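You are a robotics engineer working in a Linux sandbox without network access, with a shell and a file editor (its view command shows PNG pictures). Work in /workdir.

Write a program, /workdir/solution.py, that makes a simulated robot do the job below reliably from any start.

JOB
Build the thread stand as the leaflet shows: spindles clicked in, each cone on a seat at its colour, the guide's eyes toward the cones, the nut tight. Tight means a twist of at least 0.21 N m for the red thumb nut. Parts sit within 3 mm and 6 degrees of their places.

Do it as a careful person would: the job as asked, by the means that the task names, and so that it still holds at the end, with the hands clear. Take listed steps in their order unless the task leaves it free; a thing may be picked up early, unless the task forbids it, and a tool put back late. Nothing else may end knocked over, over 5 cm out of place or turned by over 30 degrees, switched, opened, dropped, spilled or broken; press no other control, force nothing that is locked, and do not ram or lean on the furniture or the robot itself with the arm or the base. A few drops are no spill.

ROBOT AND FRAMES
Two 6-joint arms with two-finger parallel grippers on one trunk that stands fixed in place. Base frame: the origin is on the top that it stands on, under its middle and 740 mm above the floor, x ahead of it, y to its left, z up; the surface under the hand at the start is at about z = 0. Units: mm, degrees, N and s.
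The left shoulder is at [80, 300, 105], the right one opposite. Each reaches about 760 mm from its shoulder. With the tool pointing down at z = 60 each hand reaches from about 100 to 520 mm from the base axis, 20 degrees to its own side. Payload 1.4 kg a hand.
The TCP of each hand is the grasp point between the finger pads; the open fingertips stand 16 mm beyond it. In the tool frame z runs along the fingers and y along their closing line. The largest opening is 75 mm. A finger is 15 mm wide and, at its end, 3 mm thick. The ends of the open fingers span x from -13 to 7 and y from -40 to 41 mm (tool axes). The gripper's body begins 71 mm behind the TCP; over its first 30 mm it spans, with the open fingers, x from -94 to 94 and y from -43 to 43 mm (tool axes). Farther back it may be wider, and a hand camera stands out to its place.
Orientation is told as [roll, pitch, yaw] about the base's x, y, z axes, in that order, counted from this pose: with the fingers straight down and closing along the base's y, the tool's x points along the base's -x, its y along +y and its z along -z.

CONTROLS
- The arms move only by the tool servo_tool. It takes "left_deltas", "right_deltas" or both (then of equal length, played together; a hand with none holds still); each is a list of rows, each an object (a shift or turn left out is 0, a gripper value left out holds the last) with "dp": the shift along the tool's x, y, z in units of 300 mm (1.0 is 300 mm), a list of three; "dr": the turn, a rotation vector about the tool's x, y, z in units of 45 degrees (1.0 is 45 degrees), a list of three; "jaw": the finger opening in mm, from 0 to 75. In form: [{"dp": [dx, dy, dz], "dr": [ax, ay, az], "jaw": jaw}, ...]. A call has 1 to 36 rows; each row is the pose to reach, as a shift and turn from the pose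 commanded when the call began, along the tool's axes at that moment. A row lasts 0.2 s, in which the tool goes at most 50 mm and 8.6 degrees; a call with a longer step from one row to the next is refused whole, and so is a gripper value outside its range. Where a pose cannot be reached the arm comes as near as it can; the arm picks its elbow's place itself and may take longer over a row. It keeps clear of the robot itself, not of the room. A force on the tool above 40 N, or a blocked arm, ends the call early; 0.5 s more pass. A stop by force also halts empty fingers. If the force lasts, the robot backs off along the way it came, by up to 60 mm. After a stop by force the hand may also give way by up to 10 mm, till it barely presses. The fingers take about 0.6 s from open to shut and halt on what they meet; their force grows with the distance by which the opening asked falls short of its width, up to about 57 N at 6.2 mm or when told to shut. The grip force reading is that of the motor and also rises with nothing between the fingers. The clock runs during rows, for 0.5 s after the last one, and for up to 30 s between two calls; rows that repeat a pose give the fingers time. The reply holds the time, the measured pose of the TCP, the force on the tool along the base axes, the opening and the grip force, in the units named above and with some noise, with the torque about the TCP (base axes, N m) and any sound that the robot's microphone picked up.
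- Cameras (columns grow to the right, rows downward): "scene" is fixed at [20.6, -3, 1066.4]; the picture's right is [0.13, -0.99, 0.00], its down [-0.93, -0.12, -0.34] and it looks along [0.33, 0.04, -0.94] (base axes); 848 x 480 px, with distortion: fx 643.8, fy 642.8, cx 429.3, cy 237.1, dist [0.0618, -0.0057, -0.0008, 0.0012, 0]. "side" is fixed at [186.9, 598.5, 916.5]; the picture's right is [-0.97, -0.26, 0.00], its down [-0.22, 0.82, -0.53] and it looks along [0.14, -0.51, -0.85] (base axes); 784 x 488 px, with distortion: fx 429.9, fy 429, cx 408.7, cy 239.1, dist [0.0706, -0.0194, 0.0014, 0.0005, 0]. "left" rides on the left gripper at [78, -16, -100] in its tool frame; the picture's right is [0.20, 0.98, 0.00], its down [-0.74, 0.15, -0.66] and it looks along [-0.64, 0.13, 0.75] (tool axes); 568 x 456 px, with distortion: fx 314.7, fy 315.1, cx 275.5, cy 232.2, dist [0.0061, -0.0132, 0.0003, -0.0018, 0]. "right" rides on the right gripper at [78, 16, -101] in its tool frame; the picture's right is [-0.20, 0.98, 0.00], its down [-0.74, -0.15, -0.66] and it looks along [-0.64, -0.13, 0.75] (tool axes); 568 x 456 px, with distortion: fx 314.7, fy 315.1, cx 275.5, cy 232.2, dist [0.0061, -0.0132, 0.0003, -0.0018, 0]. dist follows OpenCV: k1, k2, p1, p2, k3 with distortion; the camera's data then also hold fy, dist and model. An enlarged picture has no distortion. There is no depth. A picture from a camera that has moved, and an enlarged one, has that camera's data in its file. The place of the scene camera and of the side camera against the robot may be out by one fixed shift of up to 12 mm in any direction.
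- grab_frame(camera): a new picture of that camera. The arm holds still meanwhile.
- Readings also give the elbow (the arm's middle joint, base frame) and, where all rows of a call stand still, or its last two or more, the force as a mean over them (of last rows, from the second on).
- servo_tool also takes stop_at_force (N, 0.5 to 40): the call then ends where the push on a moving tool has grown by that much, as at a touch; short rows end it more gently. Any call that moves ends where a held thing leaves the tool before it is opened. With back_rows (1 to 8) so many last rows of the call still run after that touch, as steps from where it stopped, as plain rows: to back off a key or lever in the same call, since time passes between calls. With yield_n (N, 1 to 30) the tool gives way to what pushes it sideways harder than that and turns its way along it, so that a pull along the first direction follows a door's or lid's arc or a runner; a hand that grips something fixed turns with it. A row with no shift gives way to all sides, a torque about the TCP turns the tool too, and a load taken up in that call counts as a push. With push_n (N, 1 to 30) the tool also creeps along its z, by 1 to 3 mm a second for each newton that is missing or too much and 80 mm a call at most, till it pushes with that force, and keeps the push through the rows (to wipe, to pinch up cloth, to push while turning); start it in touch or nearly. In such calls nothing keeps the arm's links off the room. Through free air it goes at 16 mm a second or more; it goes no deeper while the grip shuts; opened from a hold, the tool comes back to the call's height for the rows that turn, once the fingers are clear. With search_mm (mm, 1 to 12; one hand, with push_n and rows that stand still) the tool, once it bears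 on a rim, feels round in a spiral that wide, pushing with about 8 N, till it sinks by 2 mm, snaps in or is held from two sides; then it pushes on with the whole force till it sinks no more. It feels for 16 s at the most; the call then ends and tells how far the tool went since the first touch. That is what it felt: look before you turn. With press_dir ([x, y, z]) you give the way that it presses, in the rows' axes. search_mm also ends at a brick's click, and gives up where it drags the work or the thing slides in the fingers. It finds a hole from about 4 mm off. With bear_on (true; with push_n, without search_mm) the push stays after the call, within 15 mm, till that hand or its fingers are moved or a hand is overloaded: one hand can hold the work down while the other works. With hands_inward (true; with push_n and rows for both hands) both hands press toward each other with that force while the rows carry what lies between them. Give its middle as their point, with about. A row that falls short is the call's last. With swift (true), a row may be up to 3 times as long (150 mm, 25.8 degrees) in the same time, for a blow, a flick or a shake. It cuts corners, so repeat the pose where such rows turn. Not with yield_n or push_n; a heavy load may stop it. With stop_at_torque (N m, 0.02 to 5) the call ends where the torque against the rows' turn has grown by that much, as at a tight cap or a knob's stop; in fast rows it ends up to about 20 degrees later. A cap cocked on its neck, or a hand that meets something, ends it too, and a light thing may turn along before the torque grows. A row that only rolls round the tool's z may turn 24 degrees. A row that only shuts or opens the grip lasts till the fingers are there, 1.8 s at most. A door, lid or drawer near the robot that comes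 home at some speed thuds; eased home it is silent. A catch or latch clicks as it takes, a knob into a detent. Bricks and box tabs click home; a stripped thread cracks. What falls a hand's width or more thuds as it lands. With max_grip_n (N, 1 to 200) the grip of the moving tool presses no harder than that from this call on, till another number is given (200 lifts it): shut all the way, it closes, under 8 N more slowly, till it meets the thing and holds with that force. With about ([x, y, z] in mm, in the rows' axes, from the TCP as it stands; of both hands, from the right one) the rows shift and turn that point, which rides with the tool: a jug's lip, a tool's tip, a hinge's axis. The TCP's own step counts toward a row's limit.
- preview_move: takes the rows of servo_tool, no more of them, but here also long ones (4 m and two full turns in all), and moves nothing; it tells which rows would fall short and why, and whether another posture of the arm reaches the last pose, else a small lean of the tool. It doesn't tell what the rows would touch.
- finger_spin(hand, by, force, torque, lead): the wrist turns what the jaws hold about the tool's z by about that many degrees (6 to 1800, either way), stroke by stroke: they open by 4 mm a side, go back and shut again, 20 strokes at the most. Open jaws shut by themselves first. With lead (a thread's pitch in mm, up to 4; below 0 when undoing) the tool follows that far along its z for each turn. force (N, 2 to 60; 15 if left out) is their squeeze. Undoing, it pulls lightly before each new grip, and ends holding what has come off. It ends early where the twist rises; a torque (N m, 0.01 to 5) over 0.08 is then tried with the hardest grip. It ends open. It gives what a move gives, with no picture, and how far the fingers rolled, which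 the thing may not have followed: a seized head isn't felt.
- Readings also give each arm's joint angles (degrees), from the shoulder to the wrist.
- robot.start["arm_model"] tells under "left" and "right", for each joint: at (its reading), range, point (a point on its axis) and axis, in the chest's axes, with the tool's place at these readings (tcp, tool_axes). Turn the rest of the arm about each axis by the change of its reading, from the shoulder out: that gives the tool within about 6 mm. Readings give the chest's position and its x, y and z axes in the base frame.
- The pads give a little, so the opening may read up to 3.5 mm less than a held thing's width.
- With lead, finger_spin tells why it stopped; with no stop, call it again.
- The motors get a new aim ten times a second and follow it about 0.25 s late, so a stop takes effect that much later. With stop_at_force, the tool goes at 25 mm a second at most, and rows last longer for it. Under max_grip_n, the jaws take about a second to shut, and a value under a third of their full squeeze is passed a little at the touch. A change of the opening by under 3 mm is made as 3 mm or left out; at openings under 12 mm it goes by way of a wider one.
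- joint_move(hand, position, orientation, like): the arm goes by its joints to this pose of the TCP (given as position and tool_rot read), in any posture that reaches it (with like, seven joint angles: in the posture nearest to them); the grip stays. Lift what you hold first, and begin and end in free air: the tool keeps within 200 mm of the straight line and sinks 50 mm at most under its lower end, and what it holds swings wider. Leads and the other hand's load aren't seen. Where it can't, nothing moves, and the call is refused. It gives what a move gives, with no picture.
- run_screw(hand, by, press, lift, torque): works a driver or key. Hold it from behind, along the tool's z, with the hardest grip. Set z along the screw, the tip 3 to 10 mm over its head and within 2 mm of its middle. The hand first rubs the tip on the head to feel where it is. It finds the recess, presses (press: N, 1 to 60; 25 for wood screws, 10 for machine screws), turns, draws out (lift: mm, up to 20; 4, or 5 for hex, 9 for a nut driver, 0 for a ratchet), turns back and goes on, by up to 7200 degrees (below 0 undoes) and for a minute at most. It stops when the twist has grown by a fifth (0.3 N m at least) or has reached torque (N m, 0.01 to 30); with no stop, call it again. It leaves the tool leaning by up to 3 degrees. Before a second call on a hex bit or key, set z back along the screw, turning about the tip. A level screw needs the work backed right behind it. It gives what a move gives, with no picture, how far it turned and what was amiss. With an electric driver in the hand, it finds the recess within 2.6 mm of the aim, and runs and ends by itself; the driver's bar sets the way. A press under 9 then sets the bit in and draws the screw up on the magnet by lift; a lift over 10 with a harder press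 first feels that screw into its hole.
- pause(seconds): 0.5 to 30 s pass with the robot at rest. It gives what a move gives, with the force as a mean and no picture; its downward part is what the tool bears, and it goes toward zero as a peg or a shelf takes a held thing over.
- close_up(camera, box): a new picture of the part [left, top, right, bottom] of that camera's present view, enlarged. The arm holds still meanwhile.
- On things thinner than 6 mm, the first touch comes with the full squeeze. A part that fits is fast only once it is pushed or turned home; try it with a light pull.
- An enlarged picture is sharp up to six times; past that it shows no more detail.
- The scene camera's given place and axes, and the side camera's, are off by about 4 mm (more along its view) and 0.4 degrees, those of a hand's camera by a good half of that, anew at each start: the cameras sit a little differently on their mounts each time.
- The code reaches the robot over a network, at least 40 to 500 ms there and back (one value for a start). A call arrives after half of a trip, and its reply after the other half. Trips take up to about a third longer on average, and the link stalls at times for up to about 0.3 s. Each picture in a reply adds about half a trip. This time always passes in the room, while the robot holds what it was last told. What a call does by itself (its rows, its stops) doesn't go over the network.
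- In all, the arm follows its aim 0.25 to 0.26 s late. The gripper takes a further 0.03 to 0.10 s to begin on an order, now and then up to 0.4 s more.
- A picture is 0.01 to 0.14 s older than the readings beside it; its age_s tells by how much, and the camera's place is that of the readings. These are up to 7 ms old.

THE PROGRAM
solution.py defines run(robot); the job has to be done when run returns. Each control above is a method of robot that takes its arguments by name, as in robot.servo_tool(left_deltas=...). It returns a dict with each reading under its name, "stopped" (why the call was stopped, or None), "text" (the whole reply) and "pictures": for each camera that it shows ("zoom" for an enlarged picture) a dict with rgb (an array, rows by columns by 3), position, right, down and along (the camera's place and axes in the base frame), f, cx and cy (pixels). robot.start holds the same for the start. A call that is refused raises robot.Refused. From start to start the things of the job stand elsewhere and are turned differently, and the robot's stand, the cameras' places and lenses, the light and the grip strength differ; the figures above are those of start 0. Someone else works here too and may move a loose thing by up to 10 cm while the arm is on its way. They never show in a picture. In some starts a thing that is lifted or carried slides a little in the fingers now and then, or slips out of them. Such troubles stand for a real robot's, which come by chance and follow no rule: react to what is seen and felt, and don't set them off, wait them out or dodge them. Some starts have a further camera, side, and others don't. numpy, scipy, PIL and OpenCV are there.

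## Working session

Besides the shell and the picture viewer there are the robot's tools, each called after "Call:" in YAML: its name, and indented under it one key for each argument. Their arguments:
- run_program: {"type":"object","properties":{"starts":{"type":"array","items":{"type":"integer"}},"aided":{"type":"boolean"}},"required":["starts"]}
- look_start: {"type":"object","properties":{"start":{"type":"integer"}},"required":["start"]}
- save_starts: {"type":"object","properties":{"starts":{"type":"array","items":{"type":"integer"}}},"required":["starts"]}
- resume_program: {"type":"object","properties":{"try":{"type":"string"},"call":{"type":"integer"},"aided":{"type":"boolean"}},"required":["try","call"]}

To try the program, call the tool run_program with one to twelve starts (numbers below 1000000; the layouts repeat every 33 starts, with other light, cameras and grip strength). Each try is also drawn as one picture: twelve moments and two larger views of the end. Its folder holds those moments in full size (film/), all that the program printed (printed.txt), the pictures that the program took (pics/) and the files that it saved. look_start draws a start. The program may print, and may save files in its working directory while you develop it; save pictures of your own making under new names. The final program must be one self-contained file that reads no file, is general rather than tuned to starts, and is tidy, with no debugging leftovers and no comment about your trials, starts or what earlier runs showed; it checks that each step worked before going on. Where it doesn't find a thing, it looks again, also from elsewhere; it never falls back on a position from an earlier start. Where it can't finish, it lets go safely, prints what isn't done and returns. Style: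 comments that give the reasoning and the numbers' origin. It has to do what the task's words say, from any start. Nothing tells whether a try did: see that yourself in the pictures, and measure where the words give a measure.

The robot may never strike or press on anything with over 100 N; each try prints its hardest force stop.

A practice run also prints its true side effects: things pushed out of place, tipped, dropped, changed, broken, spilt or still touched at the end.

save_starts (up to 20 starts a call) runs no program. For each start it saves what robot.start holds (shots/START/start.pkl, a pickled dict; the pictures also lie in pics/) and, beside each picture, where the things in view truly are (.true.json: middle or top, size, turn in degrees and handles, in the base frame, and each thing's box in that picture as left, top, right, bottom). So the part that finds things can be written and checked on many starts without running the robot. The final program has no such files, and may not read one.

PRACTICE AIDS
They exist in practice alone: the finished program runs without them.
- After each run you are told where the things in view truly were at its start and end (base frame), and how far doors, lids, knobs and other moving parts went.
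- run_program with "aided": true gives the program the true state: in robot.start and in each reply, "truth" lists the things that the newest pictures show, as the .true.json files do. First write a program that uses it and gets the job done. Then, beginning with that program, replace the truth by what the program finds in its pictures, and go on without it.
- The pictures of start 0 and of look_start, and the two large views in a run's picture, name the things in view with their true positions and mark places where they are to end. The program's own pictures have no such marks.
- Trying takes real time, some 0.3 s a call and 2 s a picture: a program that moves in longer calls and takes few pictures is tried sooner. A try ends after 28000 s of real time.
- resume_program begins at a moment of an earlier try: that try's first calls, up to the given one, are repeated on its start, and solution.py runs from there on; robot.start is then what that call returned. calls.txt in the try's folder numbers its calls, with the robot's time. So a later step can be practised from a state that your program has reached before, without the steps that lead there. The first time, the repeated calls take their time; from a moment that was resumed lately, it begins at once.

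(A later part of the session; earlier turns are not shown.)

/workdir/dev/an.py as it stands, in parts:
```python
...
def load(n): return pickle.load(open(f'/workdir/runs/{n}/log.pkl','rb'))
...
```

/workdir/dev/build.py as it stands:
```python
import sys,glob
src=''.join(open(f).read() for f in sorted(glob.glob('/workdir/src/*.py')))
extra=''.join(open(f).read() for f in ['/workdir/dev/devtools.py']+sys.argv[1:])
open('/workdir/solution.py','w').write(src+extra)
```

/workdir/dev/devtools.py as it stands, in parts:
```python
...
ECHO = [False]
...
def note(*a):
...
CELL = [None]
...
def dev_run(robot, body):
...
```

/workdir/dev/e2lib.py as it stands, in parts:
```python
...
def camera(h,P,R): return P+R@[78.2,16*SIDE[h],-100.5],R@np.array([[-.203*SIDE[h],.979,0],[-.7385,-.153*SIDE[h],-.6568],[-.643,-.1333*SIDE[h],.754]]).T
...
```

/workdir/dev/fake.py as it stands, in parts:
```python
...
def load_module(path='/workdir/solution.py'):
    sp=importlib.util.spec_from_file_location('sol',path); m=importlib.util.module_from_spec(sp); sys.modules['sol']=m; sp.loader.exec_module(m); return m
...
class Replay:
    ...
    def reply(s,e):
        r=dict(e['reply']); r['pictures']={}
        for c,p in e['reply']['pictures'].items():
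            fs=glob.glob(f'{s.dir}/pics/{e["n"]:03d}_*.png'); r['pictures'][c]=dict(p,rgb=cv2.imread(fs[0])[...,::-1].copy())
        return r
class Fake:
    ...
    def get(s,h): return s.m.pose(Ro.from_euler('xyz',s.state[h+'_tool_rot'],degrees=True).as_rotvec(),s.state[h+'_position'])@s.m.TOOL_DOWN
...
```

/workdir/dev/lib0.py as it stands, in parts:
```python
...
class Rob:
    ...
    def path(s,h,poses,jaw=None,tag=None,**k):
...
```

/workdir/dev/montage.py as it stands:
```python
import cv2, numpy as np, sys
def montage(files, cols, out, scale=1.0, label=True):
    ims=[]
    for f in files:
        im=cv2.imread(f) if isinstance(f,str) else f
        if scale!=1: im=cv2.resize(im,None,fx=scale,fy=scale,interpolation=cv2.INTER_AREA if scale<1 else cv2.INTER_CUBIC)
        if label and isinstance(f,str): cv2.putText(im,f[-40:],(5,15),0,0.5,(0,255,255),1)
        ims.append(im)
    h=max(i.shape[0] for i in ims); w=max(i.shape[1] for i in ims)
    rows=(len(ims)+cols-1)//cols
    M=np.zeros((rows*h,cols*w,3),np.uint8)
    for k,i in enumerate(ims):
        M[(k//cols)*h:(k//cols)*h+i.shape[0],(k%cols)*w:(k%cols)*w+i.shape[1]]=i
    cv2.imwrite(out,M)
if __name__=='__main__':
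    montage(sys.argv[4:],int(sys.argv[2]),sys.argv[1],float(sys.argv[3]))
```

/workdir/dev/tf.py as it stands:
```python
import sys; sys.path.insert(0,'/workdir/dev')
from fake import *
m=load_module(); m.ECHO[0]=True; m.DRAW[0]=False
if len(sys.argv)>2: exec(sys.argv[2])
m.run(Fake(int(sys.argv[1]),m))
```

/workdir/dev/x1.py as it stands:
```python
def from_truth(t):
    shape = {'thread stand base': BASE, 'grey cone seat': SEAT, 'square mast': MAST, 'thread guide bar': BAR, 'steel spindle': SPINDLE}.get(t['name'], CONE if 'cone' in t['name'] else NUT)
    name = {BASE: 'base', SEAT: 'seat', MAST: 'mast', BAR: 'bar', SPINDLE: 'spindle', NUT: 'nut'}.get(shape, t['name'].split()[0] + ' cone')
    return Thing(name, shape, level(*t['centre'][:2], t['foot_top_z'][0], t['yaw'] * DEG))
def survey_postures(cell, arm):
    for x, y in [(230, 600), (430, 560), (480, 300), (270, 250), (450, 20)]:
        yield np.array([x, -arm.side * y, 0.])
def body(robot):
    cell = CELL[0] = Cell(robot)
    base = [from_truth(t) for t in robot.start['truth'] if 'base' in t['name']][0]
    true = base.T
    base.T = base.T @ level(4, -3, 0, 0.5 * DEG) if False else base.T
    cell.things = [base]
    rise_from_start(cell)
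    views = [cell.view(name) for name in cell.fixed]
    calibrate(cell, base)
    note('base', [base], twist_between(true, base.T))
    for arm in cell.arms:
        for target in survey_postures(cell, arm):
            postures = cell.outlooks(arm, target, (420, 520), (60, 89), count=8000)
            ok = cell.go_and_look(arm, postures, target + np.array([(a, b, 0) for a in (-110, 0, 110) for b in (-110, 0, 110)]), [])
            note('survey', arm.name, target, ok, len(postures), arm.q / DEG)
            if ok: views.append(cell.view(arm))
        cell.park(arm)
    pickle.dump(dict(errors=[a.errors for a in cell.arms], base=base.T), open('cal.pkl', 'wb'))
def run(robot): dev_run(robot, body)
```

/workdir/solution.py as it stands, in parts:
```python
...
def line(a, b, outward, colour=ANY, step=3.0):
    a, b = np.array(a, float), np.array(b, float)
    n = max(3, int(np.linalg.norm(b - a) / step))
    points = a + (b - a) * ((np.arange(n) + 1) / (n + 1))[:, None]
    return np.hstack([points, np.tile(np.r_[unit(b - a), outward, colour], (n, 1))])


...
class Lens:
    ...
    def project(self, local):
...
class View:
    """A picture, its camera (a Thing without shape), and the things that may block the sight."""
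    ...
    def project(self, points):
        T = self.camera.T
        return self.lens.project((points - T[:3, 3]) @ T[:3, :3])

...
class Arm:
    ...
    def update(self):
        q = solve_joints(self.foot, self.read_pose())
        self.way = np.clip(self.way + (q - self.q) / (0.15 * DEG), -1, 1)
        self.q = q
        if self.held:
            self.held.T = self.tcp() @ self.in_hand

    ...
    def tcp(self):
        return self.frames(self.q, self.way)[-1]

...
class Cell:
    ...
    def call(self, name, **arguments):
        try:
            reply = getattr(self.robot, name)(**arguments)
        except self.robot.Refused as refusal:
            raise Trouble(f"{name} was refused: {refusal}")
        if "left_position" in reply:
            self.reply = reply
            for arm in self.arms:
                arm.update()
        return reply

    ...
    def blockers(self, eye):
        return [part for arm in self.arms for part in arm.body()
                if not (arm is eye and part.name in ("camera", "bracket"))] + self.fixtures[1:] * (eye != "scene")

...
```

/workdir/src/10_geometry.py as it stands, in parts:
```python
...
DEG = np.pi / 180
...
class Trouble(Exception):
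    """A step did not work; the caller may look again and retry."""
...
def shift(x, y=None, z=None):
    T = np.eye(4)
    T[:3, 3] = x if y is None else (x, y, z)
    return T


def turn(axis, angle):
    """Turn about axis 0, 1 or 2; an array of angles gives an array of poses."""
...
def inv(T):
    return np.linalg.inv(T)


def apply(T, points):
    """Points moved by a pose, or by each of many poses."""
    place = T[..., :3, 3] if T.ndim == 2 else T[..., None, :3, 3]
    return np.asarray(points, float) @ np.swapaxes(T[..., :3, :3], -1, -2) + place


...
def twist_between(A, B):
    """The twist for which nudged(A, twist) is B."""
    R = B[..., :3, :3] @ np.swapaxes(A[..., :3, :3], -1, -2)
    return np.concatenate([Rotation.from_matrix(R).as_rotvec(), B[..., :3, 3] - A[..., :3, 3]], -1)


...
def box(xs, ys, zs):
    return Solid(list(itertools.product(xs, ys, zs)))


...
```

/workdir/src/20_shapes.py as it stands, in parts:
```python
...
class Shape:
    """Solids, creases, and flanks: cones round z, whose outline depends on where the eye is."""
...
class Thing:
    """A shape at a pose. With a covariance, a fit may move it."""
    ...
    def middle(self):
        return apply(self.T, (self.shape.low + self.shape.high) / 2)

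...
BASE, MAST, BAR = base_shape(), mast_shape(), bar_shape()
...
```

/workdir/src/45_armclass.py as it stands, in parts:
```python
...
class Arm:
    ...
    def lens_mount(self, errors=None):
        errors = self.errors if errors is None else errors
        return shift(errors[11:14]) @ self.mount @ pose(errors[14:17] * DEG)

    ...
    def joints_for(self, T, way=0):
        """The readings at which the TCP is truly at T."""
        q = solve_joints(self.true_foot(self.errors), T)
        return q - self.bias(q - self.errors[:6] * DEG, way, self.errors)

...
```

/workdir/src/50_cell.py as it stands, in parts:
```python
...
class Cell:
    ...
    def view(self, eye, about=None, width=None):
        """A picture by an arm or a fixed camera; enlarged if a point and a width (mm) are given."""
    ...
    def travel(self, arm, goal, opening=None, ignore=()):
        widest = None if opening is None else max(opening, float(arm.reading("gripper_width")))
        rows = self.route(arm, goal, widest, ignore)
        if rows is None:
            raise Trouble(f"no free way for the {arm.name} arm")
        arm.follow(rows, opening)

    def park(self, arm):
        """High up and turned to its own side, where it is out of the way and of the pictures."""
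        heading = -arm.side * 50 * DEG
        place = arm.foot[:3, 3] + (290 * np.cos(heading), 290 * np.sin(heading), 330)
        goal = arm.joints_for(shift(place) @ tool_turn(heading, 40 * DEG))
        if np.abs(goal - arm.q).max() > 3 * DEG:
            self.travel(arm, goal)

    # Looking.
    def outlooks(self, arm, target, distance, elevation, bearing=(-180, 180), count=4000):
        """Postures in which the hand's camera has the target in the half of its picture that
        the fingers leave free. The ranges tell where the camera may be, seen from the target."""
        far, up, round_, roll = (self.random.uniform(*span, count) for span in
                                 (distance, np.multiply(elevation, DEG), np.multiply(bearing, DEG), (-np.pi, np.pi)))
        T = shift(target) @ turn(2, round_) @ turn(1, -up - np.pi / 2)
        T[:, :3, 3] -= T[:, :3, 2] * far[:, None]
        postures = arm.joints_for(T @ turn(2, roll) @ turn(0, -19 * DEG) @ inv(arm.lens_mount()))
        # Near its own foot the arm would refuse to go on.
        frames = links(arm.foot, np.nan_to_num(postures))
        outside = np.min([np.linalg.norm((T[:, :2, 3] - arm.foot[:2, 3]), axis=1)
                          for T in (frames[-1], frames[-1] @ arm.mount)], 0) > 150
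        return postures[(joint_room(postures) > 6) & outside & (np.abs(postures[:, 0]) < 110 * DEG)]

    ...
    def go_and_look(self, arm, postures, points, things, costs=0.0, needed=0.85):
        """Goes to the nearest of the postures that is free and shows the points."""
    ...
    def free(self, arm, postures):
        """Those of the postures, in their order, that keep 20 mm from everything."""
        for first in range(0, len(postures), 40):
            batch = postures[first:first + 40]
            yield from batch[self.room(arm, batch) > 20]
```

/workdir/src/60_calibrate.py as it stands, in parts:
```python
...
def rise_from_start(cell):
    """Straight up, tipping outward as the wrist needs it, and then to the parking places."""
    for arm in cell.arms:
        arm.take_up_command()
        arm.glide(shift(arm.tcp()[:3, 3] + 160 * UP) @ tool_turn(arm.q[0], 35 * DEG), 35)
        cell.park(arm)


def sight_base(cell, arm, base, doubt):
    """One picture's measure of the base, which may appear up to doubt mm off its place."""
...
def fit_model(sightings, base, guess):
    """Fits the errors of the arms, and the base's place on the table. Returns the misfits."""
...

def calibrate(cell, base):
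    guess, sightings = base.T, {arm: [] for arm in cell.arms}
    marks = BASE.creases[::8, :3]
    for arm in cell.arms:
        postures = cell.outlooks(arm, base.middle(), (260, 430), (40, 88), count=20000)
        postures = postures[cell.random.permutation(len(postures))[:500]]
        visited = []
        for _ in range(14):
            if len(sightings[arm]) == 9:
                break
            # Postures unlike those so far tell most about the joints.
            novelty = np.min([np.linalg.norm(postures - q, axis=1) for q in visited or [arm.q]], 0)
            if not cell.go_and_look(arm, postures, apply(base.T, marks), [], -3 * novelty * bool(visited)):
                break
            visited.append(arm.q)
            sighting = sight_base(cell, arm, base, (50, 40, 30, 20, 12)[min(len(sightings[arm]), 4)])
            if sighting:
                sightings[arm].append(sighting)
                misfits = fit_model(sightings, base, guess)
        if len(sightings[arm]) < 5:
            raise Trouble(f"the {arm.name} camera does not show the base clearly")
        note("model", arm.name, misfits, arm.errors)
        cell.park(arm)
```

```bash
cd /workdir; python3 - <<'E'
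s=open('src/50_cell.py').read()
old=s[s.index('    def outlooks('):s.index('        # Near its own foot')]
new='''    def outlooks(self, arm, target, distance, elevation, bearing=(-180, 180), count=20000):
        """Postures in which the hand's camera has the target in the half of its picture that
        the fingers leave free. The ranges tell where the camera may be, seen from the target."""
        far = self.random.uniform(*distance, count)
        up, around, roll, pitch, pan = (self.random.uniform(*span, count) * DEG for span in
                                        (elevation, bearing, (-180, 180), (-27, -12), (-20, 20)))
        T = shift(target) @ turn(2, around) @ turn(1, -up - np.pi / 2)
        T[:, :3, 3] -= T[:, :3, 2] * far[:, None]
        postures = arm.joints_for(T @ turn(2, roll) @ turn(1, pan) @ turn(0, pitch) @ inv(arm.lens_mount()))
'''
s=s.replace(old,new)
open('src/50_cell.py','w').write(s)
s=open('src/60_calibrate.py').read()
old=s[s.index('def calibrate(cell'):]
new='''def calibrate(cell, base, sightings, guess, count, distance, elevation):
    """Takes count more sightings with each arm, from postures unlike those so far."""
    marks = BASE.creases[::8, :3]
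    for arm in cell.arms:
        postures = cell.outlooks(arm, base.middle(), distance, elevation, count=40000)[:800]
        visited, wanted = [entry[0] for entry in sightings[arm]], len(sightings[arm]) + count
        for _ in range(2 * count):
            novelty = np.min([np.linalg.norm(postures - q, axis=1) for q in visited or [arm.q]], 0)
            if len(sightings[arm]) == wanted or not cell.go_and_look(
                    arm, postures, apply(base.T, marks), cell.things[1:], -3 * novelty * bool(visited), 0.7):
                break
            visited.append(arm.q)
            sighting = sight_base(cell, arm, base, (50, 40, 30, 20, 12)[min(len(sightings[arm]), 4)])
            if sighting:
                sightings[arm].append(sighting)
                note("model", arm.name, arm.q / DEG, fit_model(sightings, base, guess)[-1])
        if len(sightings[arm]) < wanted - 2:
            raise Trouble(f"the {arm.name} camera does not show the base clearly")
        cell.park(arm)


def look_over(cell):
    """Six pictures by each hand from 470 mm up, which between them cover all within reach."""
    pictures = []
    for arm in cell.arms:
        for way in (1, -1):
            for heading in (45, 10, -25)[::way]:
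                outer = -arm.side
                cell.travel(arm, np.array([outer * heading, -12, 85, 80, outer * way * 38, -outer * way * 108]) * DEG)
                pictures.append((cell.view(arm), arm, arm.q, arm.way))
        cell.park(arm)
    return pictures
'''
s=s.replace(old,new)
open('src/60_calibrate.py','w').write(s)
s=open('dev/x1.py').read()
s=s[:s.index('def survey_postures')]+'''def body(robot):
    cell = CELL[0] = Cell(robot)
    things = [from_truth(t) for t in robot.start['truth']]
    base = [t for t in things if t.name == 'base'][0]
    true = base.T
    cell.things = [base]
    rise_from_start(cell)
    views = [cell.view(name) for name in cell.fixed]
    sightings = {arm: [] for arm in cell.arms}
    pictures = look_over(cell)
    calibrate(cell, base, sightings, true, 4, (280, 450), (30, 88))
    e1 = [a.errors for a in cell.arms]
    cell.unknown = [Thing("unknown", Shape([box((570, 900), (-900, 900), (0, 330)), box((400, 520), (-900, 0), (0, 110))]), np.eye(4))]
    cell.things += [t for t in things if t is not base]
    calibrate(cell, base, sightings, true, 5, (180, 330), (25, 88))
    note('base', [base], twist_between(true, base.T), fit_model(sightings, base, true))
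    for a in cell.arms: note(a.errors)
    pickle.dump(dict(errors=[a.errors for a in cell.arms], e1=e1, base=base.T, sightings=[sightings[a] for a in cell.arms]), open('cal.pkl', 'wb'))
def run(robot): dev_run(robot, body)
'''
open('dev/x1.py','w').write(s)
E
python3 dev/build.py dev/x1.py; cd /tmp/w; time python3 /workdir/dev/tf.py 0 "
def sb(cell,arm,base,doubt):
    print(arm.name,(arm.q/m.DEG).round(),arm.tcp()[:3,3].round()); return arm.q,arm.way,m.inv(arm.tcp()@arm.lens_mount())@base.T,np.diag([500,500,500,2,2,2.])
m.sight_base=sb" | grep -v model | cut -c1-150
```

```text
left [-13. -11.  88.  67.  38. -48.] [304. 115. 308.]
left [-73.   5.  80.  78. -30. 112.] [276.  -5. 260.]
left [-58.  -7.  81.  82. -24.   3.] [255. 120. 264.]
left [-15. -22.  94.  69.  22.  81.] [327. 206. 278.]
right [  2. -11.  90.  72. -34. -79.] [ 363. -233.  253.]
right [ 28.  -3.  81.  81. -21. 112.] [302. -62. 275.]
right [57. -9. 79. 80. -4. 12.] [190. -62. 275.]
right [  80.  -30.  112.   52.   30. -101.] [226. -58. 291.]
left [-68.  19.  93.  52. -42. -98.] [290. -59.  96.]
left [ -11.  -30.  155.   14.   49. -103.] [252. 105. 128.]
left [-37.  -4. 128.   5.  22.  -3.] [326.  16.  95.]
left [-83. -32. 148.   7. -50.  91.] [245.  72. 187.]
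left [-30. -28. 154.  -7.  30.  93.] [329.  89. 123.]
right [ 57. -41. 166.  -2.  15. 102.] [221. -57.  82.]
right [ 35. -23. 132.  20. -29.  29.] [250. -44. 156.]
right [ 77.   4. 105.  49.  48.  87.] [231.  37. 138.]
right [ 79.  19.  82.  77.  45. -54.] [267.   2. 192.]
right [  48.   22.   72.   64.    1. -101.] [401.  16. 161.]
[82] base <base [357.   2.   0.] lean 0.0 yaw -89.0 sup -1.00/-1> rot[0. 0. 0.] mm[0. 0. 0.] [0. 0. 0. 0. 0. 0. 0. 0. 0. 0. 0. 0. 0. 0. 0. 0. 0. 0.]
[82] [ 0.    0.    0.    0.    0.    0.    0.    0.    0.    0.    0.    0.    0.    0.    0.    0.    0.    0.    0.06  0.14  0.14  0.27  0.   -0.15 
[82] [ 0.    0.    0.    0.    0.    0.    0.    0.    0.    0.    0.    0.    0.    0.    0.    0.    0.    0.    0.06  0.14  0.14  0.27  0.   -0.15 
calls 82 clock 189 real 4 cpu 6
real	0m4.229s
user	0m6.303s
sys	0m0.273s
```

```bash
cd /workdir; sed -i 's/box((400, 520), (-900, 0), (0, 110))/box((130, 900), (-900, 900), (0, 105))/' dev/x1.py; python3 dev/build.py dev/x1.py
```

```text
(no output)
```

Call:
run_program:
  starts: [0,20]
  aided: true

```text
start 0: the program ran to its end; ended at 239 s after 102 calls; force stops 0; side effects: none; picture: runs/008_start0/film.png
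truly, at the start (base frame, mm): thread stand base middle [357.0, 2.0, 20.0], turned -89.0 degrees; grey cone seat middle [178.0, -227.0, 17.0], turned 94.0 degrees; teal thread cone middle [331.0, 472.0, 50.0], turned -114.0 degrees; grey cone seat middle [260.0, -235.0, 17.0], turned -137.0 degrees; pink thread cone middle [358.0, 299.0, 50.0], turned -67.0 degrees; grey cone seat middle [232.0, -405.0, 17.0], turned 169.0 degrees; yellow thread cone middle [191.0, 31.0, 50.0], turned 11.0 degrees; grey cone seat middle [435.0, -250.0, 17.0], turned 90.0 degrees; purple thread cone middle [332.0, 385.0, 50.0], turned 79.0 degrees; grey cone seat middle [328.0, -360.0, 17.0], turned 111.0 degrees; black thread cone middle [240.0, 336.0, 50.0], turned -149.0 degrees; square mast middle [485.0, -415.0, 104.0], turned -90.0 degrees; thread guide bar middle [487.0, 250.0, 20.0], turned -90.0 degrees; steel spindle middle [485.0, -205.0, 57.0], turned 90.0 degrees; steel spindle middle [485.0, -247.0, 57.0], turned 90.0 degrees; steel spindle middle [485.0, -289.0, 57.0], turned 90.0 degrees
truly, at the end (base frame, mm): thread stand base middle [357.0, 2.0, 20.0], turned -89.0 degrees; grey cone seat middle [178.0, -227.0, 17.0], turned 94.0 degrees; teal thread cone middle [331.0, 472.0, 50.0], turned -114.0 degrees; grey cone seat middle [260.0, -235.0, 17.0], turned -137.0 degrees; pink thread cone middle [358.0, 299.0, 50.0], turned -67.0 degrees; grey cone seat middle [232.0, -405.0, 17.0], turned 169.0 degrees; yellow thread cone middle [191.0, 31.0, 50.0], turned 11.0 degrees; grey cone seat middle [435.0, -250.0, 17.0], turned 90.0 degrees; purple thread cone middle [332.0, 385.0, 50.0], turned 79.0 degrees; grey cone seat middle [328.0, -360.0, 17.0], turned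 111.0 degrees; black thread cone middle [240.0, 336.0, 50.0], turned -149.0 degrees; square mast middle [485.0, -415.0, 104.0], turned -90.0 degrees; thread guide bar middle [487.0, 250.0, 20.0], turned -90.0 degrees; steel spindle middle [485.0, -205.0, 57.0], turned 90.0 degrees; steel spindle middle [485.0, -247.0, 57.0], turned 90.0 degrees; steel spindle middle [485.0, -289.0, 57.0], turned 90.0 degrees
calls 102 clock 239 real 160 cpu 16

start 20: the program ran to its end; ended at 208 s after 100 calls; force stops 0; side effects: none; picture: runs/008_start20/film.png
truly, at the start (base frame, mm): thread stand base middle [262.0, -129.0, 20.0], turned 178.0 degrees; grey cone seat middle [245.0, -364.0, 17.0], turned -59.0 degrees; teal thread cone middle [195.0, 248.0, 50.0], turned 118.0 degrees; grey cone seat middle [221.0, -520.0, 17.0], turned -52.0 degrees; pink thread cone middle [414.0, 98.0, 50.0], turned -77.0 degrees; grey cone seat middle [274.0, -626.0, 17.0], turned 33.0 degrees; yellow thread cone middle [183.0, 26.0, 50.0], turned 62.0 degrees; grey cone seat middle [397.0, -384.0, 17.0], turned 146.0 degrees; purple thread cone middle [369.0, 234.0, 50.0], turned 110.0 degrees; grey cone seat middle [388.0, -545.0, 17.0], turned 85.0 degrees; black thread cone middle [295.0, 222.0, 50.0], turned 83.0 degrees; square mast middle [485.0, -565.0, 104.0], turned -90.0 degrees; thread guide bar middle [487.0, 100.0, 20.0], turned -90.0 degrees; steel spindle middle [485.0, -355.0, 57.0], turned 90.0 degrees; steel spindle middle [485.0, -397.0, 57.0], turned 90.0 degrees; steel spindle middle [485.0, -439.0, 57.0], turned 90.0 degrees
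truly, at the end (base frame, mm): thread stand base middle [262.0, -129.0, 20.0], turned 178.0 degrees; grey cone seat middle [245.0, -364.0, 17.0], turned -59.0 degrees; teal thread cone middle [195.0, 248.0, 50.0], turned 118.0 degrees; grey cone seat middle [221.0, -520.0, 17.0], turned -52.0 degrees; pink thread cone middle [414.0, 98.0, 50.0], turned -77.0 degrees; grey cone seat middle [274.0, -626.0, 17.0], turned 33.0 degrees; yellow thread cone middle [183.0, 26.0, 50.0], turned 62.0 degrees; grey cone seat middle [397.0, -384.0, 17.0], turned 146.0 degrees; purple thread cone middle [369.0, 234.0, 50.0], turned 110.0 degrees; grey cone seat middle [388.0, -545.0, 17.0], turned 85.0 degrees; black thread cone middle [295.0, 222.0, 50.0], turned 83.0 degrees; square mast middle [485.0, -565.0, 104.0], turned -90.0 degrees; thread guide bar middle [487.0, 100.0, 20.0], turned -90.0 degrees; steel spindle middle [485.0, -355.0, 57.0], turned 90.0 degrees; steel spindle middle [485.0, -397.0, 57.0], turned 90.0 degrees; steel spindle middle [485.0, -439.0, 57.0], turned 90.0 degrees
calls 100 clock 208 real 147 cpu 16
```

```bash
cd /workdir; cut -c1-210 runs/008_start0/notes.txt; grep -v "base sighting\|model" runs/008_start20/notes.txt | cut -c1-210; cd runs/008_start0; python3 ../../dev/montage.py ../../dev/m1.png 6 0.5 ov_0*.jpg
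```

```text
[44] base sighting left <base [355.1   3.2  -8.3] lean 1.0 yaw -89.0 sup 1.00/268> rot[ 0.08  1.02 -0.04] mm[-1.91  1.19 -8.35] ov_001.jpg
[44] model left [-11.88 -10.73  86.8   67.77  37.75 -47.96] 0.07
[48] base sighting left <base [355.    1.2  -0.4] lean 0.7 yaw -89.1 sup 1.00/344> rot[ 0.33  0.62 -0.11] mm[-2.56 -1.11 -0.41] ov_002.jpg
[48] model left [-72.83   5.22  79.56  77.71 -28.79 111.34] 0.25
[51] base sighting left <base [359.6   2.6   1.3] lean 0.3 yaw -88.7 sup 1.00/265> rot[ 0.13 -0.29  0.19] mm[2.64 1.17 1.31] ov_003.jpg
[51] model left [-51.54  -5.84  84.04  75.46 -22.66  12.08] 0.68
[53] base sighting left <base [357.7   0.5  -0.8] lean 0.1 yaw -89.1 sup 0.99/264> rot[-0.06 -0.04 -0.13] mm[-0.13 -0.49 -0.81] ov_004.jpg
[53] model left [-14.92 -21.48  93.91  70.16  21.74  80.98] 0.97
[58] base sighting right <base [341.8   1.2 -12.2] lean 3.0 yaw -87.7 sup 0.98/264> rot[-0.13  2.99  1.24] mm[-16.18   0.09 -12.16] ov_005.jpg
[58] model right [  1.42 -10.66  89.4   71.75 -33.65 -79.35] 0.19
[61] base sighting right <base [362.7   0.4   0.8] lean 0.4 yaw -88.8 sup 1.00/314> rot[ 0.3   0.28 -0.06] mm[ 3.6  -0.31  0.79] ov_006.jpg
[61] model right [ 41.23 -45.9  121.53  52.99  -5.74 111.44] 0.60
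[64] base sighting right <base [360.4  -2.9  -0.3] lean 0.4 yaw -88.6 sup 1.00/306> rot[-0.    0.45  0.1 ] mm[ 0.47 -3.65 -0.31] ov_007.jpg
[64] model right [56.7  -7.99 79.61 79.85 -4.09 12.04] 0.55
[67] base sighting right <base [362.    0.6  -0. ] lean 0.2 yaw -88.9 sup 1.00/256> rot[-0.06 -0.24 -0.21] mm[ 1.39 -1.04 -0.04] ov_008.jpg
[67] model right [  79.36  -30.34  111.29   52.2    28.8  -101.19] 0.83
[73] base sighting left <base [359.1   2.1  -1.4] lean 0.3 yaw -88.8 sup 1.00/260> rot[ 0.3   0.07 -0.06] mm[-1.45  0.22 -1.4 ] ov_009.jpg
[73] model left [-72.44  28.37  69.67  73.72 -48.23 -90.77] 0.83
[75] base sighting left <base [359.8   1.2   0. ] lean 0.2 yaw -88.7 sup 1.00/261> rot[-0.11  0.15  0.03] mm[-0.6  -0.69  0.02] ov_010.jpg
[75] model left [-53.55  -9.72 115.32  32.39  -9.89 -69.54] 0.83
[78] base sighting left <base [359.9   2.1  -0.1] lean 0.4 yaw -88.7 sup 1.00/249> rot[-0.16 -0.37  0.01] mm[-0.1   0.04 -0.14] ov_011.jpg
[78] model left [ -25.26    0.94  106.09   55.81   30.52 -112.11] 0.83
[81] base sighting left <base [359.9   1.3   0.1] lean 0.2 yaw -88.8 sup 1.00/288> rot[-0.16  0.02 -0.12] mm[ 0.08 -0.79  0.12] ov_012.jpg
[81] model left [-29.49  -1.49 103.09  54.97  31.91   9.96] 0.83
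[84] base sighting left <base [359.9   2.5  -0.5] lean 0.1 yaw -88.7 sup 0.99/239> rot[-0.03 -0.09 -0.  ] mm[ 0.24  0.38 -0.47] ov_013.jpg
[84] model left [-66.42 -24.37 123.44  32.07 -24.8   77.23] 0.83
[89] base sighting right <base [358.2   1.8  -0.4] lean 0.2 yaw -88.7 sup 0.99/262> rot[0.07 0.16 0.01] mm[-1.56 -0.2  -0.37] ov_014.jpg
[89] model right [  3.7   -0.31 109.43  54.12 -58.73  -3.1 ] 0.58
[92] base sighting right <base [359.6   2.3   0.2] lean 0.2 yaw -88.7 sup 0.98/296> rot[-0.01 -0.2  -0.06] mm[-0.05  0.47  0.21] ov_015.jpg
[92] model right [ 20.9   17.92  79.49  74.25 -35.24 100.53] 0.90
[94] base sighting right <base [360.3   1.7  -0.5] lean 0.1 yaw -88.7 sup 1.00/260> rot[-0.02 -0.11 -0.06] mm[ 0.64 -0.16 -0.55] ov_016.jpg
[94] model right [ 18.55  -4.89 114.42  50.08 -38.61  56.68] 0.97
[97] base sighting right <base [360.4   1.8   0.5] lean 0.2 yaw -88.7 sup 1.00/281> rot[-0.03 -0.18 -0.03] mm[ 0.65 -0.1   0.54] ov_017.jpg
[97] model right [ 40.08 -26.78 125.81  40.13   4.79 -12.  ] 1.47
[100] base sighting right <base [359.4   2.3  -0.6] lean 0.1 yaw -88.6 sup 0.98/261> rot[ 0.04 -0.11  0.09] mm[-0.28  0.53 -0.64] ov_018.jpg
[100] model right [ 31.31 -21.14 128.26  26.5  -15.23 -98.02] 1.40
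[102] base <base [359.8   1.8   0. ] lean 0.0 yaw -88.7 sup -1.00/-1> rot[0.   0.   0.34] mm[ 2.76 -0.23  0.  ] [0.82 0.86 2.05 1.59 1.36 1.41 1.18 1.65 0.83 1.16 1.39 1.08 1.04 1.41 1.09 1.07 1.57 1.4 ]
[102] [-0.1  -0.1  -1.12  0.4  -0.29 -0.57  1.52  0.47 -3.04  0.17 -0.25  1.06 -1.72 -1.82  0.18 -0.05 -0.01  0.    0.03  0.1   0.13  0.37  0.   -0.16 -0.03 -0.   -0.02 -0.06 -0.02]
[102] [ 0.06  0.32 -0.81 -1.87  0.37  0.9  -4.37 -0.24 -1.15 -0.14 -0.96 -0.78  0.14 -0.96 -0.19 -0.18 -0.11 -0.    0.06  0.13  0.13  0.36  0.   -0.15 -0.03 -0.01 -0.01 -0.06 -0.02]
[100] base <base [ 263.8 -129.4    0. ] lean 0.0 yaw 177.7 sup -1.00/-1> rot[ 0.    0.   -0.31] mm[ 1.84 -0.36  0.  ] [0.98 1.38 0.97 2.11 1.06 1.25 1.42 1.53 0.69 1.2  1.07 1.3  2.02 1.38 1.25 0.9  1.47 3.32]
[100] [-0.65  0.59 -0.87 -2.55 -1.78 -0.26 -4.95 -0.8  -1.69 -0.28 -1.25  3.67 -1.69 -4.67 -0.25 -0.04  0.    0.    0.05  0.16  0.14  0.33 -0.   -0.16 -0.02 -0.01 -0.02 -0.08 -0.01]
[100] [-0.02 -0.18 -0.6   0.11  1.27  0.43  2.98  1.16 -1.16 -0.18 -0.62  0.46 -0.36 -0.37 -0.06 -0.04  0.    0.    0.08  0.15  0.17  0.33 -0.   -0.12 -0.04  0.01 -0.04 -0.08 -0.01]
```

View /workdir/dev/m1.png

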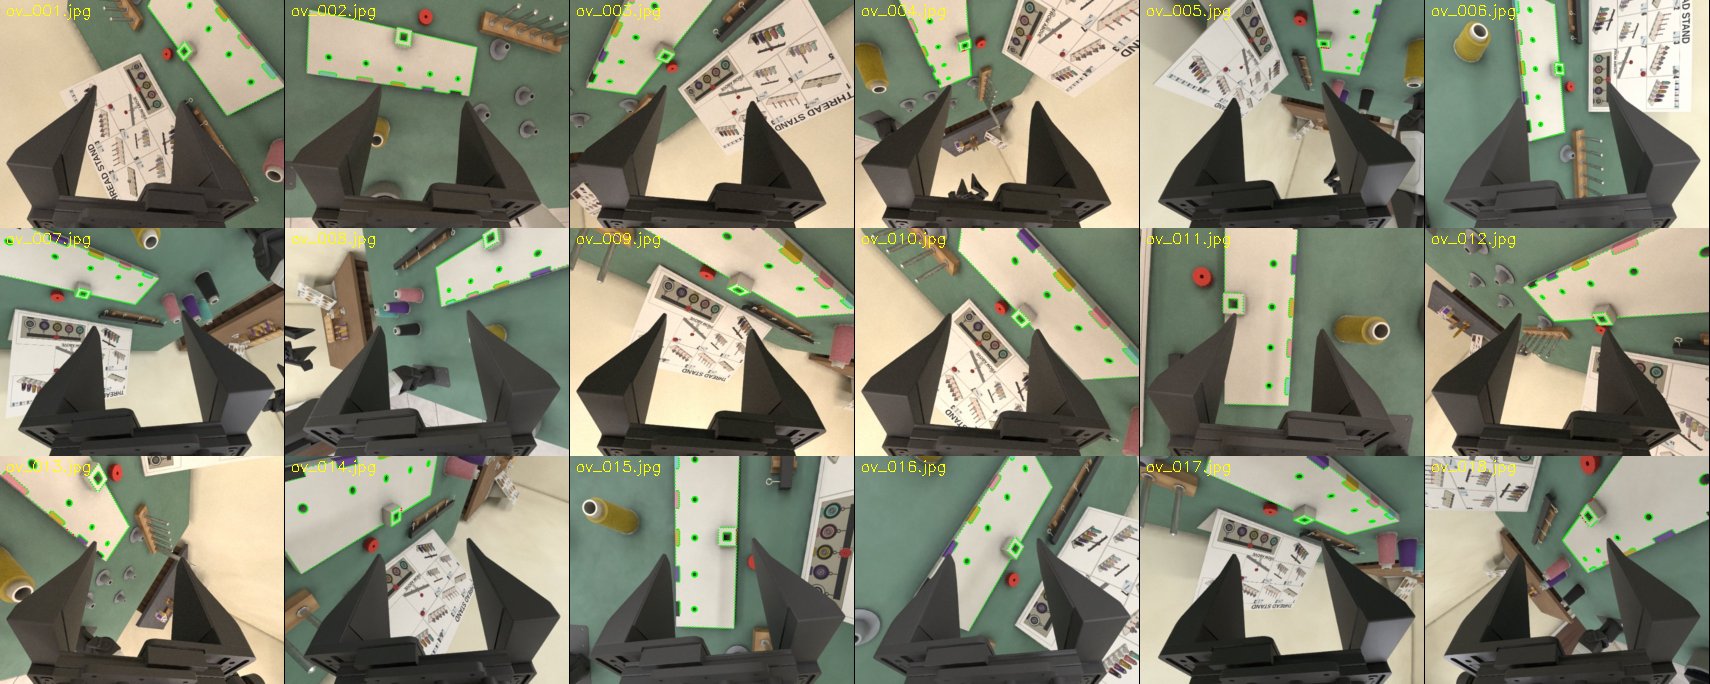

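```bash
cd /workdir
cat > dev/off.py <<'E'
import sys; sys.path.insert(0,'/workdir/dev')
from fake import *
from montage import montage
np.set_printoptions(precision=2,suppress=True,linewidth=170)
def build(*extra):
    src=''.join(open(f).read() for f in sorted(glob.glob('/workdir/src/*.py')))+''.join(open('/workdir/dev/'+f).read() for f in ('devtools.py',)+extra)
    p=f'/tmp/w/sol_{os.getpid()}.py'; open(p,'w').write(src); m=load_module(p); m.ECHO[0]=True; return m
def run_views(m,run,errors=None,only=None):
    """all pictures of a run as Views with calibrated cameras: {n:(view,eye,q,way)}"""
    R=Replay(run); c=m.Cell(R); c.unknown=[]
    if errors is None: errors=pickle.load(open(R.dir+'/cal.pkl','rb'))['errors']
    for a,e in zip(c.arms,errors): a.errors=e
    out={}
    for e in R.log:
        if 'refused' in e: continue
        if 'left_position' in e['reply']:
            c.reply=e['reply']; [a.update() for a in c.arms]
        if e['reply']['pictures'] and (only is None or e['n'] in only):
            name=e['args']['camera']; eye={'left':c.arms[0],'right':c.arms[1]}.get(name,name)
            T=eye.tcp()@eye.lens_mount() if name in('left','right') else c.places[name]
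            v=m.View(list(R.reply(e)['pictures'].values())[0],m.Thing(name,None,T),c.blockers(eye)); v.tcps=[a.tcp() for a in c.arms]; v.reply=c.reply
            v.rgb=list(R.reply(e)['pictures'].values())[0]['rgb']; out[e['n']]=v
    return c,out
def plane(v,O,ex,ey,xs,ys,s,step=None,gain=1):
    """picture of the plane O + x ex + y ey, with a mm grid"""
    x=np.arange(xs[0],xs[1],1/s); y=np.arange(ys[1],ys[0],-1/s); X,Y=np.meshgrid(x,y)
    P=np.array(O,float)+X[...,None]*np.array(ex)+Y[...,None]*np.array(ey); px=v.project(P).astype(np.float32)
    im=cv2.remap(np.ascontiguousarray(v.rgb[...,::-1]),px[...,0],px[...,1],cv2.INTER_CUBIC)
    if gain!=1: im=(255*(im/255.)**gain).astype(np.uint8)
    if step:
        g=im.copy()
        for a in np.arange(np.ceil(xs[0]/step)*step,xs[1],step): u=int(round((a-xs[0])*s)); cv2.line(g,(u,0),(u,len(y)),(255,255,0),1)
        for a in np.arange(np.ceil(ys[0]/step)*step,ys[1],step): u=int(round((ys[1]-a)*s)); cv2.line(g,(0,u),(len(x),u),(255,255,0),1)
        im=cv2.addWeighted(im,.75,g,.25,0)
        for a in np.arange(np.ceil(xs[0]/step/2)*step*2,xs[1],2*step): cv2.putText(im,f'{a:g}',(int((a-xs[0])*s)-5,10),0,.35,(0,0,255),1)
        for a in np.arange(np.ceil(ys[0]/step/2)*step*2,ys[1],2*step): cv2.putText(im,f'{a:g}',(0,int((ys[1]-a)*s)+4),0,.35,(0,0,255),1)
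    return im
def tile(ims,cols,out='/workdir/dev/m1.png',scale=1): montage(ims,cols,out,scale)
E
cat > /tmp/w/a.py <<'E'
import sys; sys.path.insert(0,'/workdir/dev')
from off import *
m=build(); ims=[]
for n in range(33):
    if n==5: continue
    c=m.Cell(Fake(n,m)); row=[]
    for name in c.fixed:
        v=m.View(c.fixed[name],m.Thing(name,None,c.places[name])); v.rgb=c.fixed[name]['rgb']
        row.append(plane(v,(0,0,0),(0,-1,0),(1,0,0),(-500,600),(450,800),.37,50))
    im=np.vstack(row) if len(row)==1 else (row[0]//2+row[1]//2); cv2.putText(im,str(n),(380,120),0,.5,(0,255,255),1); ims.append(im)
tile(ims,4)
E
python3 /tmp/w/a.py
```

```text
(no output)
```

View /workdir/dev/m1.png

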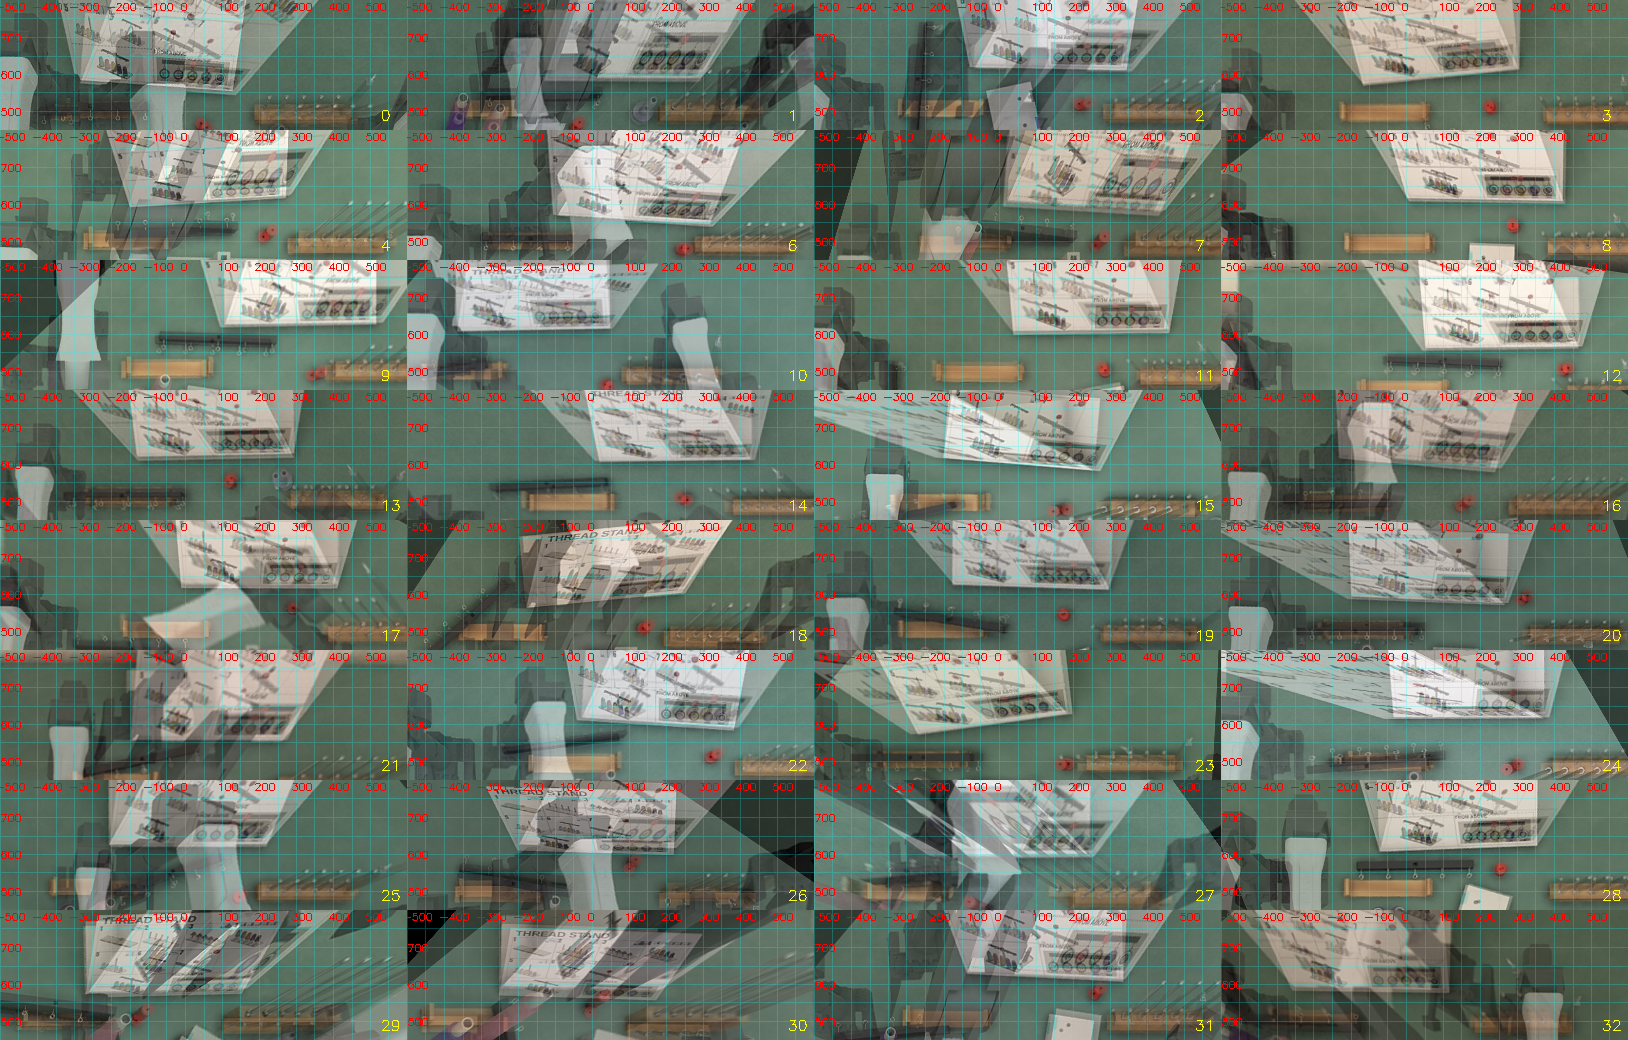

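```bash
cd /workdir; cat > /tmp/w/a.py <<'E'
import sys; sys.path.insert(0,'/workdir/dev')
from off import *
m=build(); c,V=run_views(m,'008_start0')
print({n:v.camera.name for n,v in V.items()})
ims=[]
for n,v in list(V.items())[:14]:
    im=cv2.resize(v.rgb[...,::-1],None,fx=.6 if v.camera.name in('left','right') else .4,fy=.6 if v.camera.name in('left','right') else .4,interpolation=cv2.INTER_AREA); cv2.putText(im,str(n),(5,15),0,.5,(0,255,255),1); ims.append(im)
tile(ims,5)
E
python3 /tmp/w/a.py
```

```text
Traceback (most recent call last):
  File "/tmp/w/a.py", line 3, in <module>
    m=build(); c,V=run_views(m,'008_start0')
                   ~~~~~~~~~^^^^^^^^^^^^^^^^
  File "/workdir/dev/off.py", line 21, in run_views
    v=m.View(list(R.reply(e)['pictures'].values())[0],m.Thing(name,None,T),c.blockers(eye)); v.tcps=[a.tcp() for a in c.arms]; v.reply=c.reply
                  ~~~~~~~^^^
  File "/workdir/dev/fake.py", line 25, in reply
    fs=glob.glob(f'{s.dir}/pics/{e["n"]:03d}_*.png'); r['pictures'][c]=dict(p,rgb=cv2.imread(fs[0])[...,::-1].copy())
                                                                                             ~~^^^
IndexError: list index out of range
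```

View /workdir/dev/m1.png

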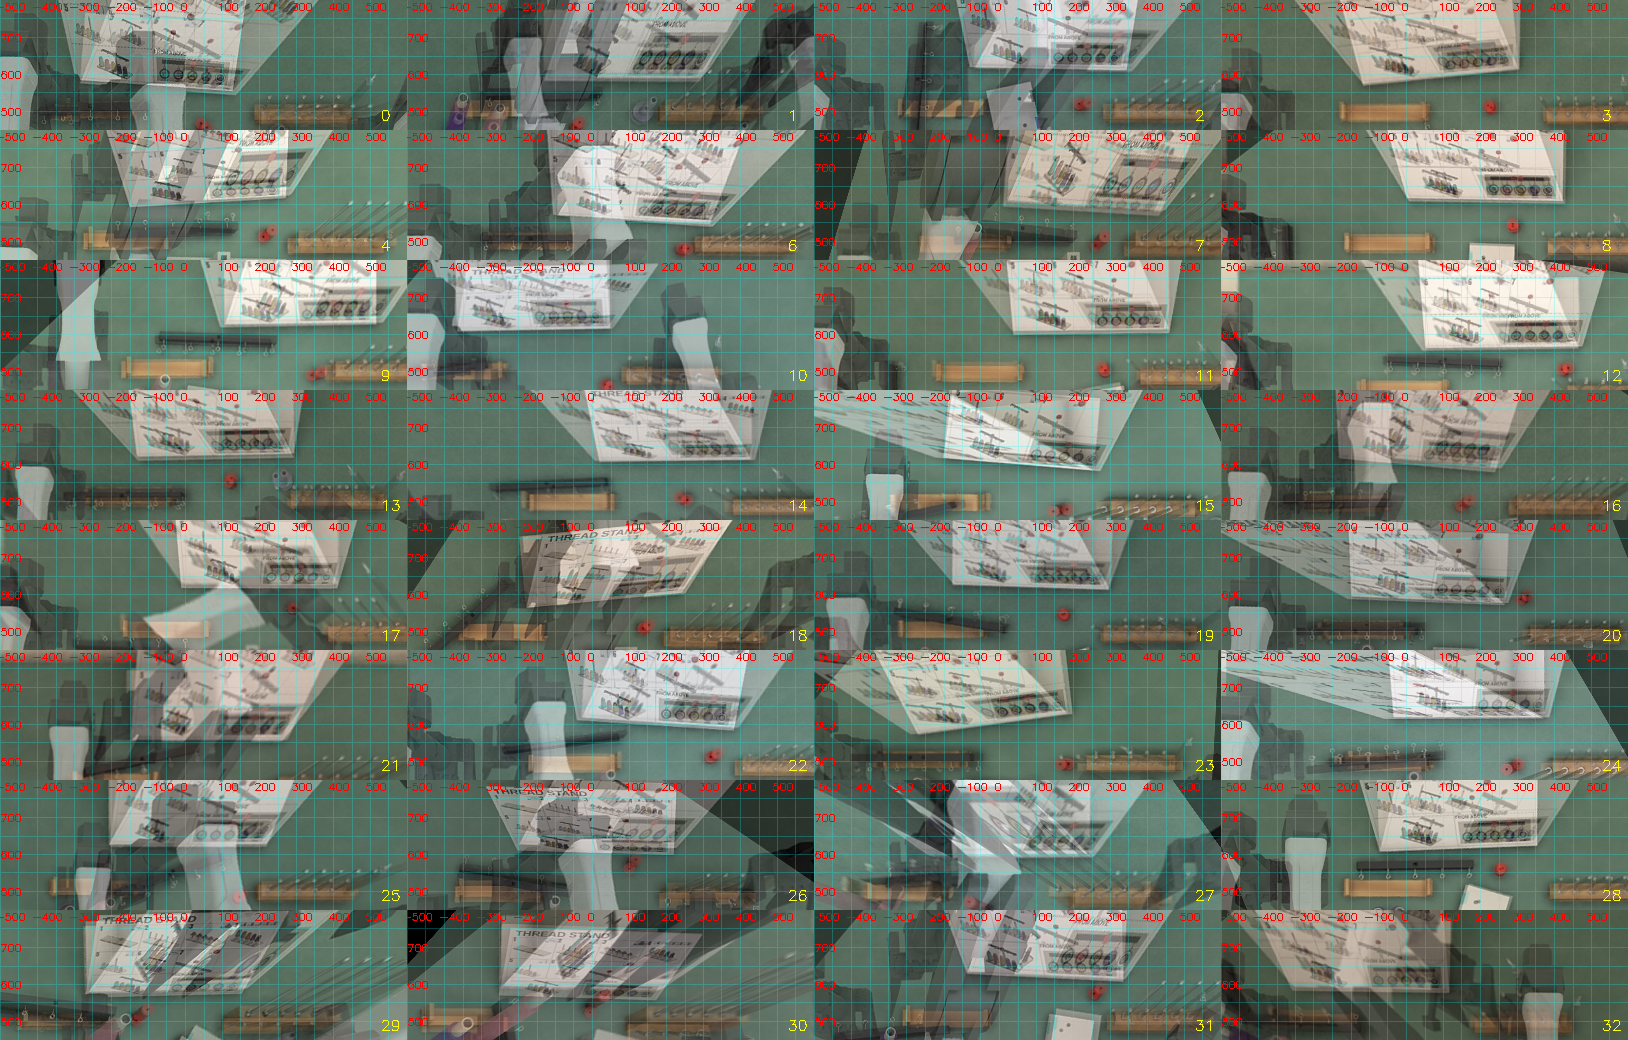

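```bash
cd /workdir; ls runs/008_start0/pics | grep png | tr '\n' ' '; grep -n "grab" runs/008_start0/calls.txt | tr '\n' ';' | cut -c1-900; du -sh runs/008_start0; df -h /workdir | tail -1
```

```text
000_left.png 000_right.png 000_scene.png 000_side.png 009_scene.png 010_side.png 014_left.png 016_left.png 019_left.png 024_left.png 027_left.png 029_left.png 036_right.png 038_right.png 041_right.png 047_right.png 049_right.png 052_right.png 057_left.png 063_left.png 067_left.png 069_left.png 076_right.png 080_right.png 084_right.png 088_right.png 095_left.png 098_left.png 101_left.png 105_left.png 108_left.png 115_right.png 118_right.png 121_right.png 124_right.png 128_right.png 7:7 14.4 s grab_frame;8:8 14.8 s grab_frame;11:11 21.0 s grab_frame;13:13 24.2 s grab_frame;15:15 27.4 s grab_frame;19:19 38.0 s grab_frame;21:21 41.1 s grab_frame;23:23 44.1 s grab_frame;28:28 56.4 s grab_frame;30:30 59.6 s grab_frame;32:32 62.6 s grab_frame;36:36 72.9 s grab_frame;38:38 76.1 s grab_frame;40:40 79.1 s grab_frame;44:44 89.8 s grab_frame;48:48 100.4 s grab_frame;51:51 107.6 s grab_frame;53:53 112.0 s grab_frame;58:58 126.2 s grab_frame;61:61 135.1 s grab_frame;64:64 142.1 s grab_frame;67:67 149.6 s grab_frame;73:73 166.5 s grab_frame;75:75 170.9 s grab_frame;78:78 177.3 s grab_frame;81:81 185.1 s grab_frame;84:84 192.2 s grab_frame;89:89 206.5 s grab_frame;92:92 213.1 s grab_frame;94:94 217.4 s grab_frame;97:97 224.3 s grab_frame;100:100 230.6 s grab_frame;
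23M	runs/008_start0
/dev/vda        252G  1.9G   80G   3% /
```

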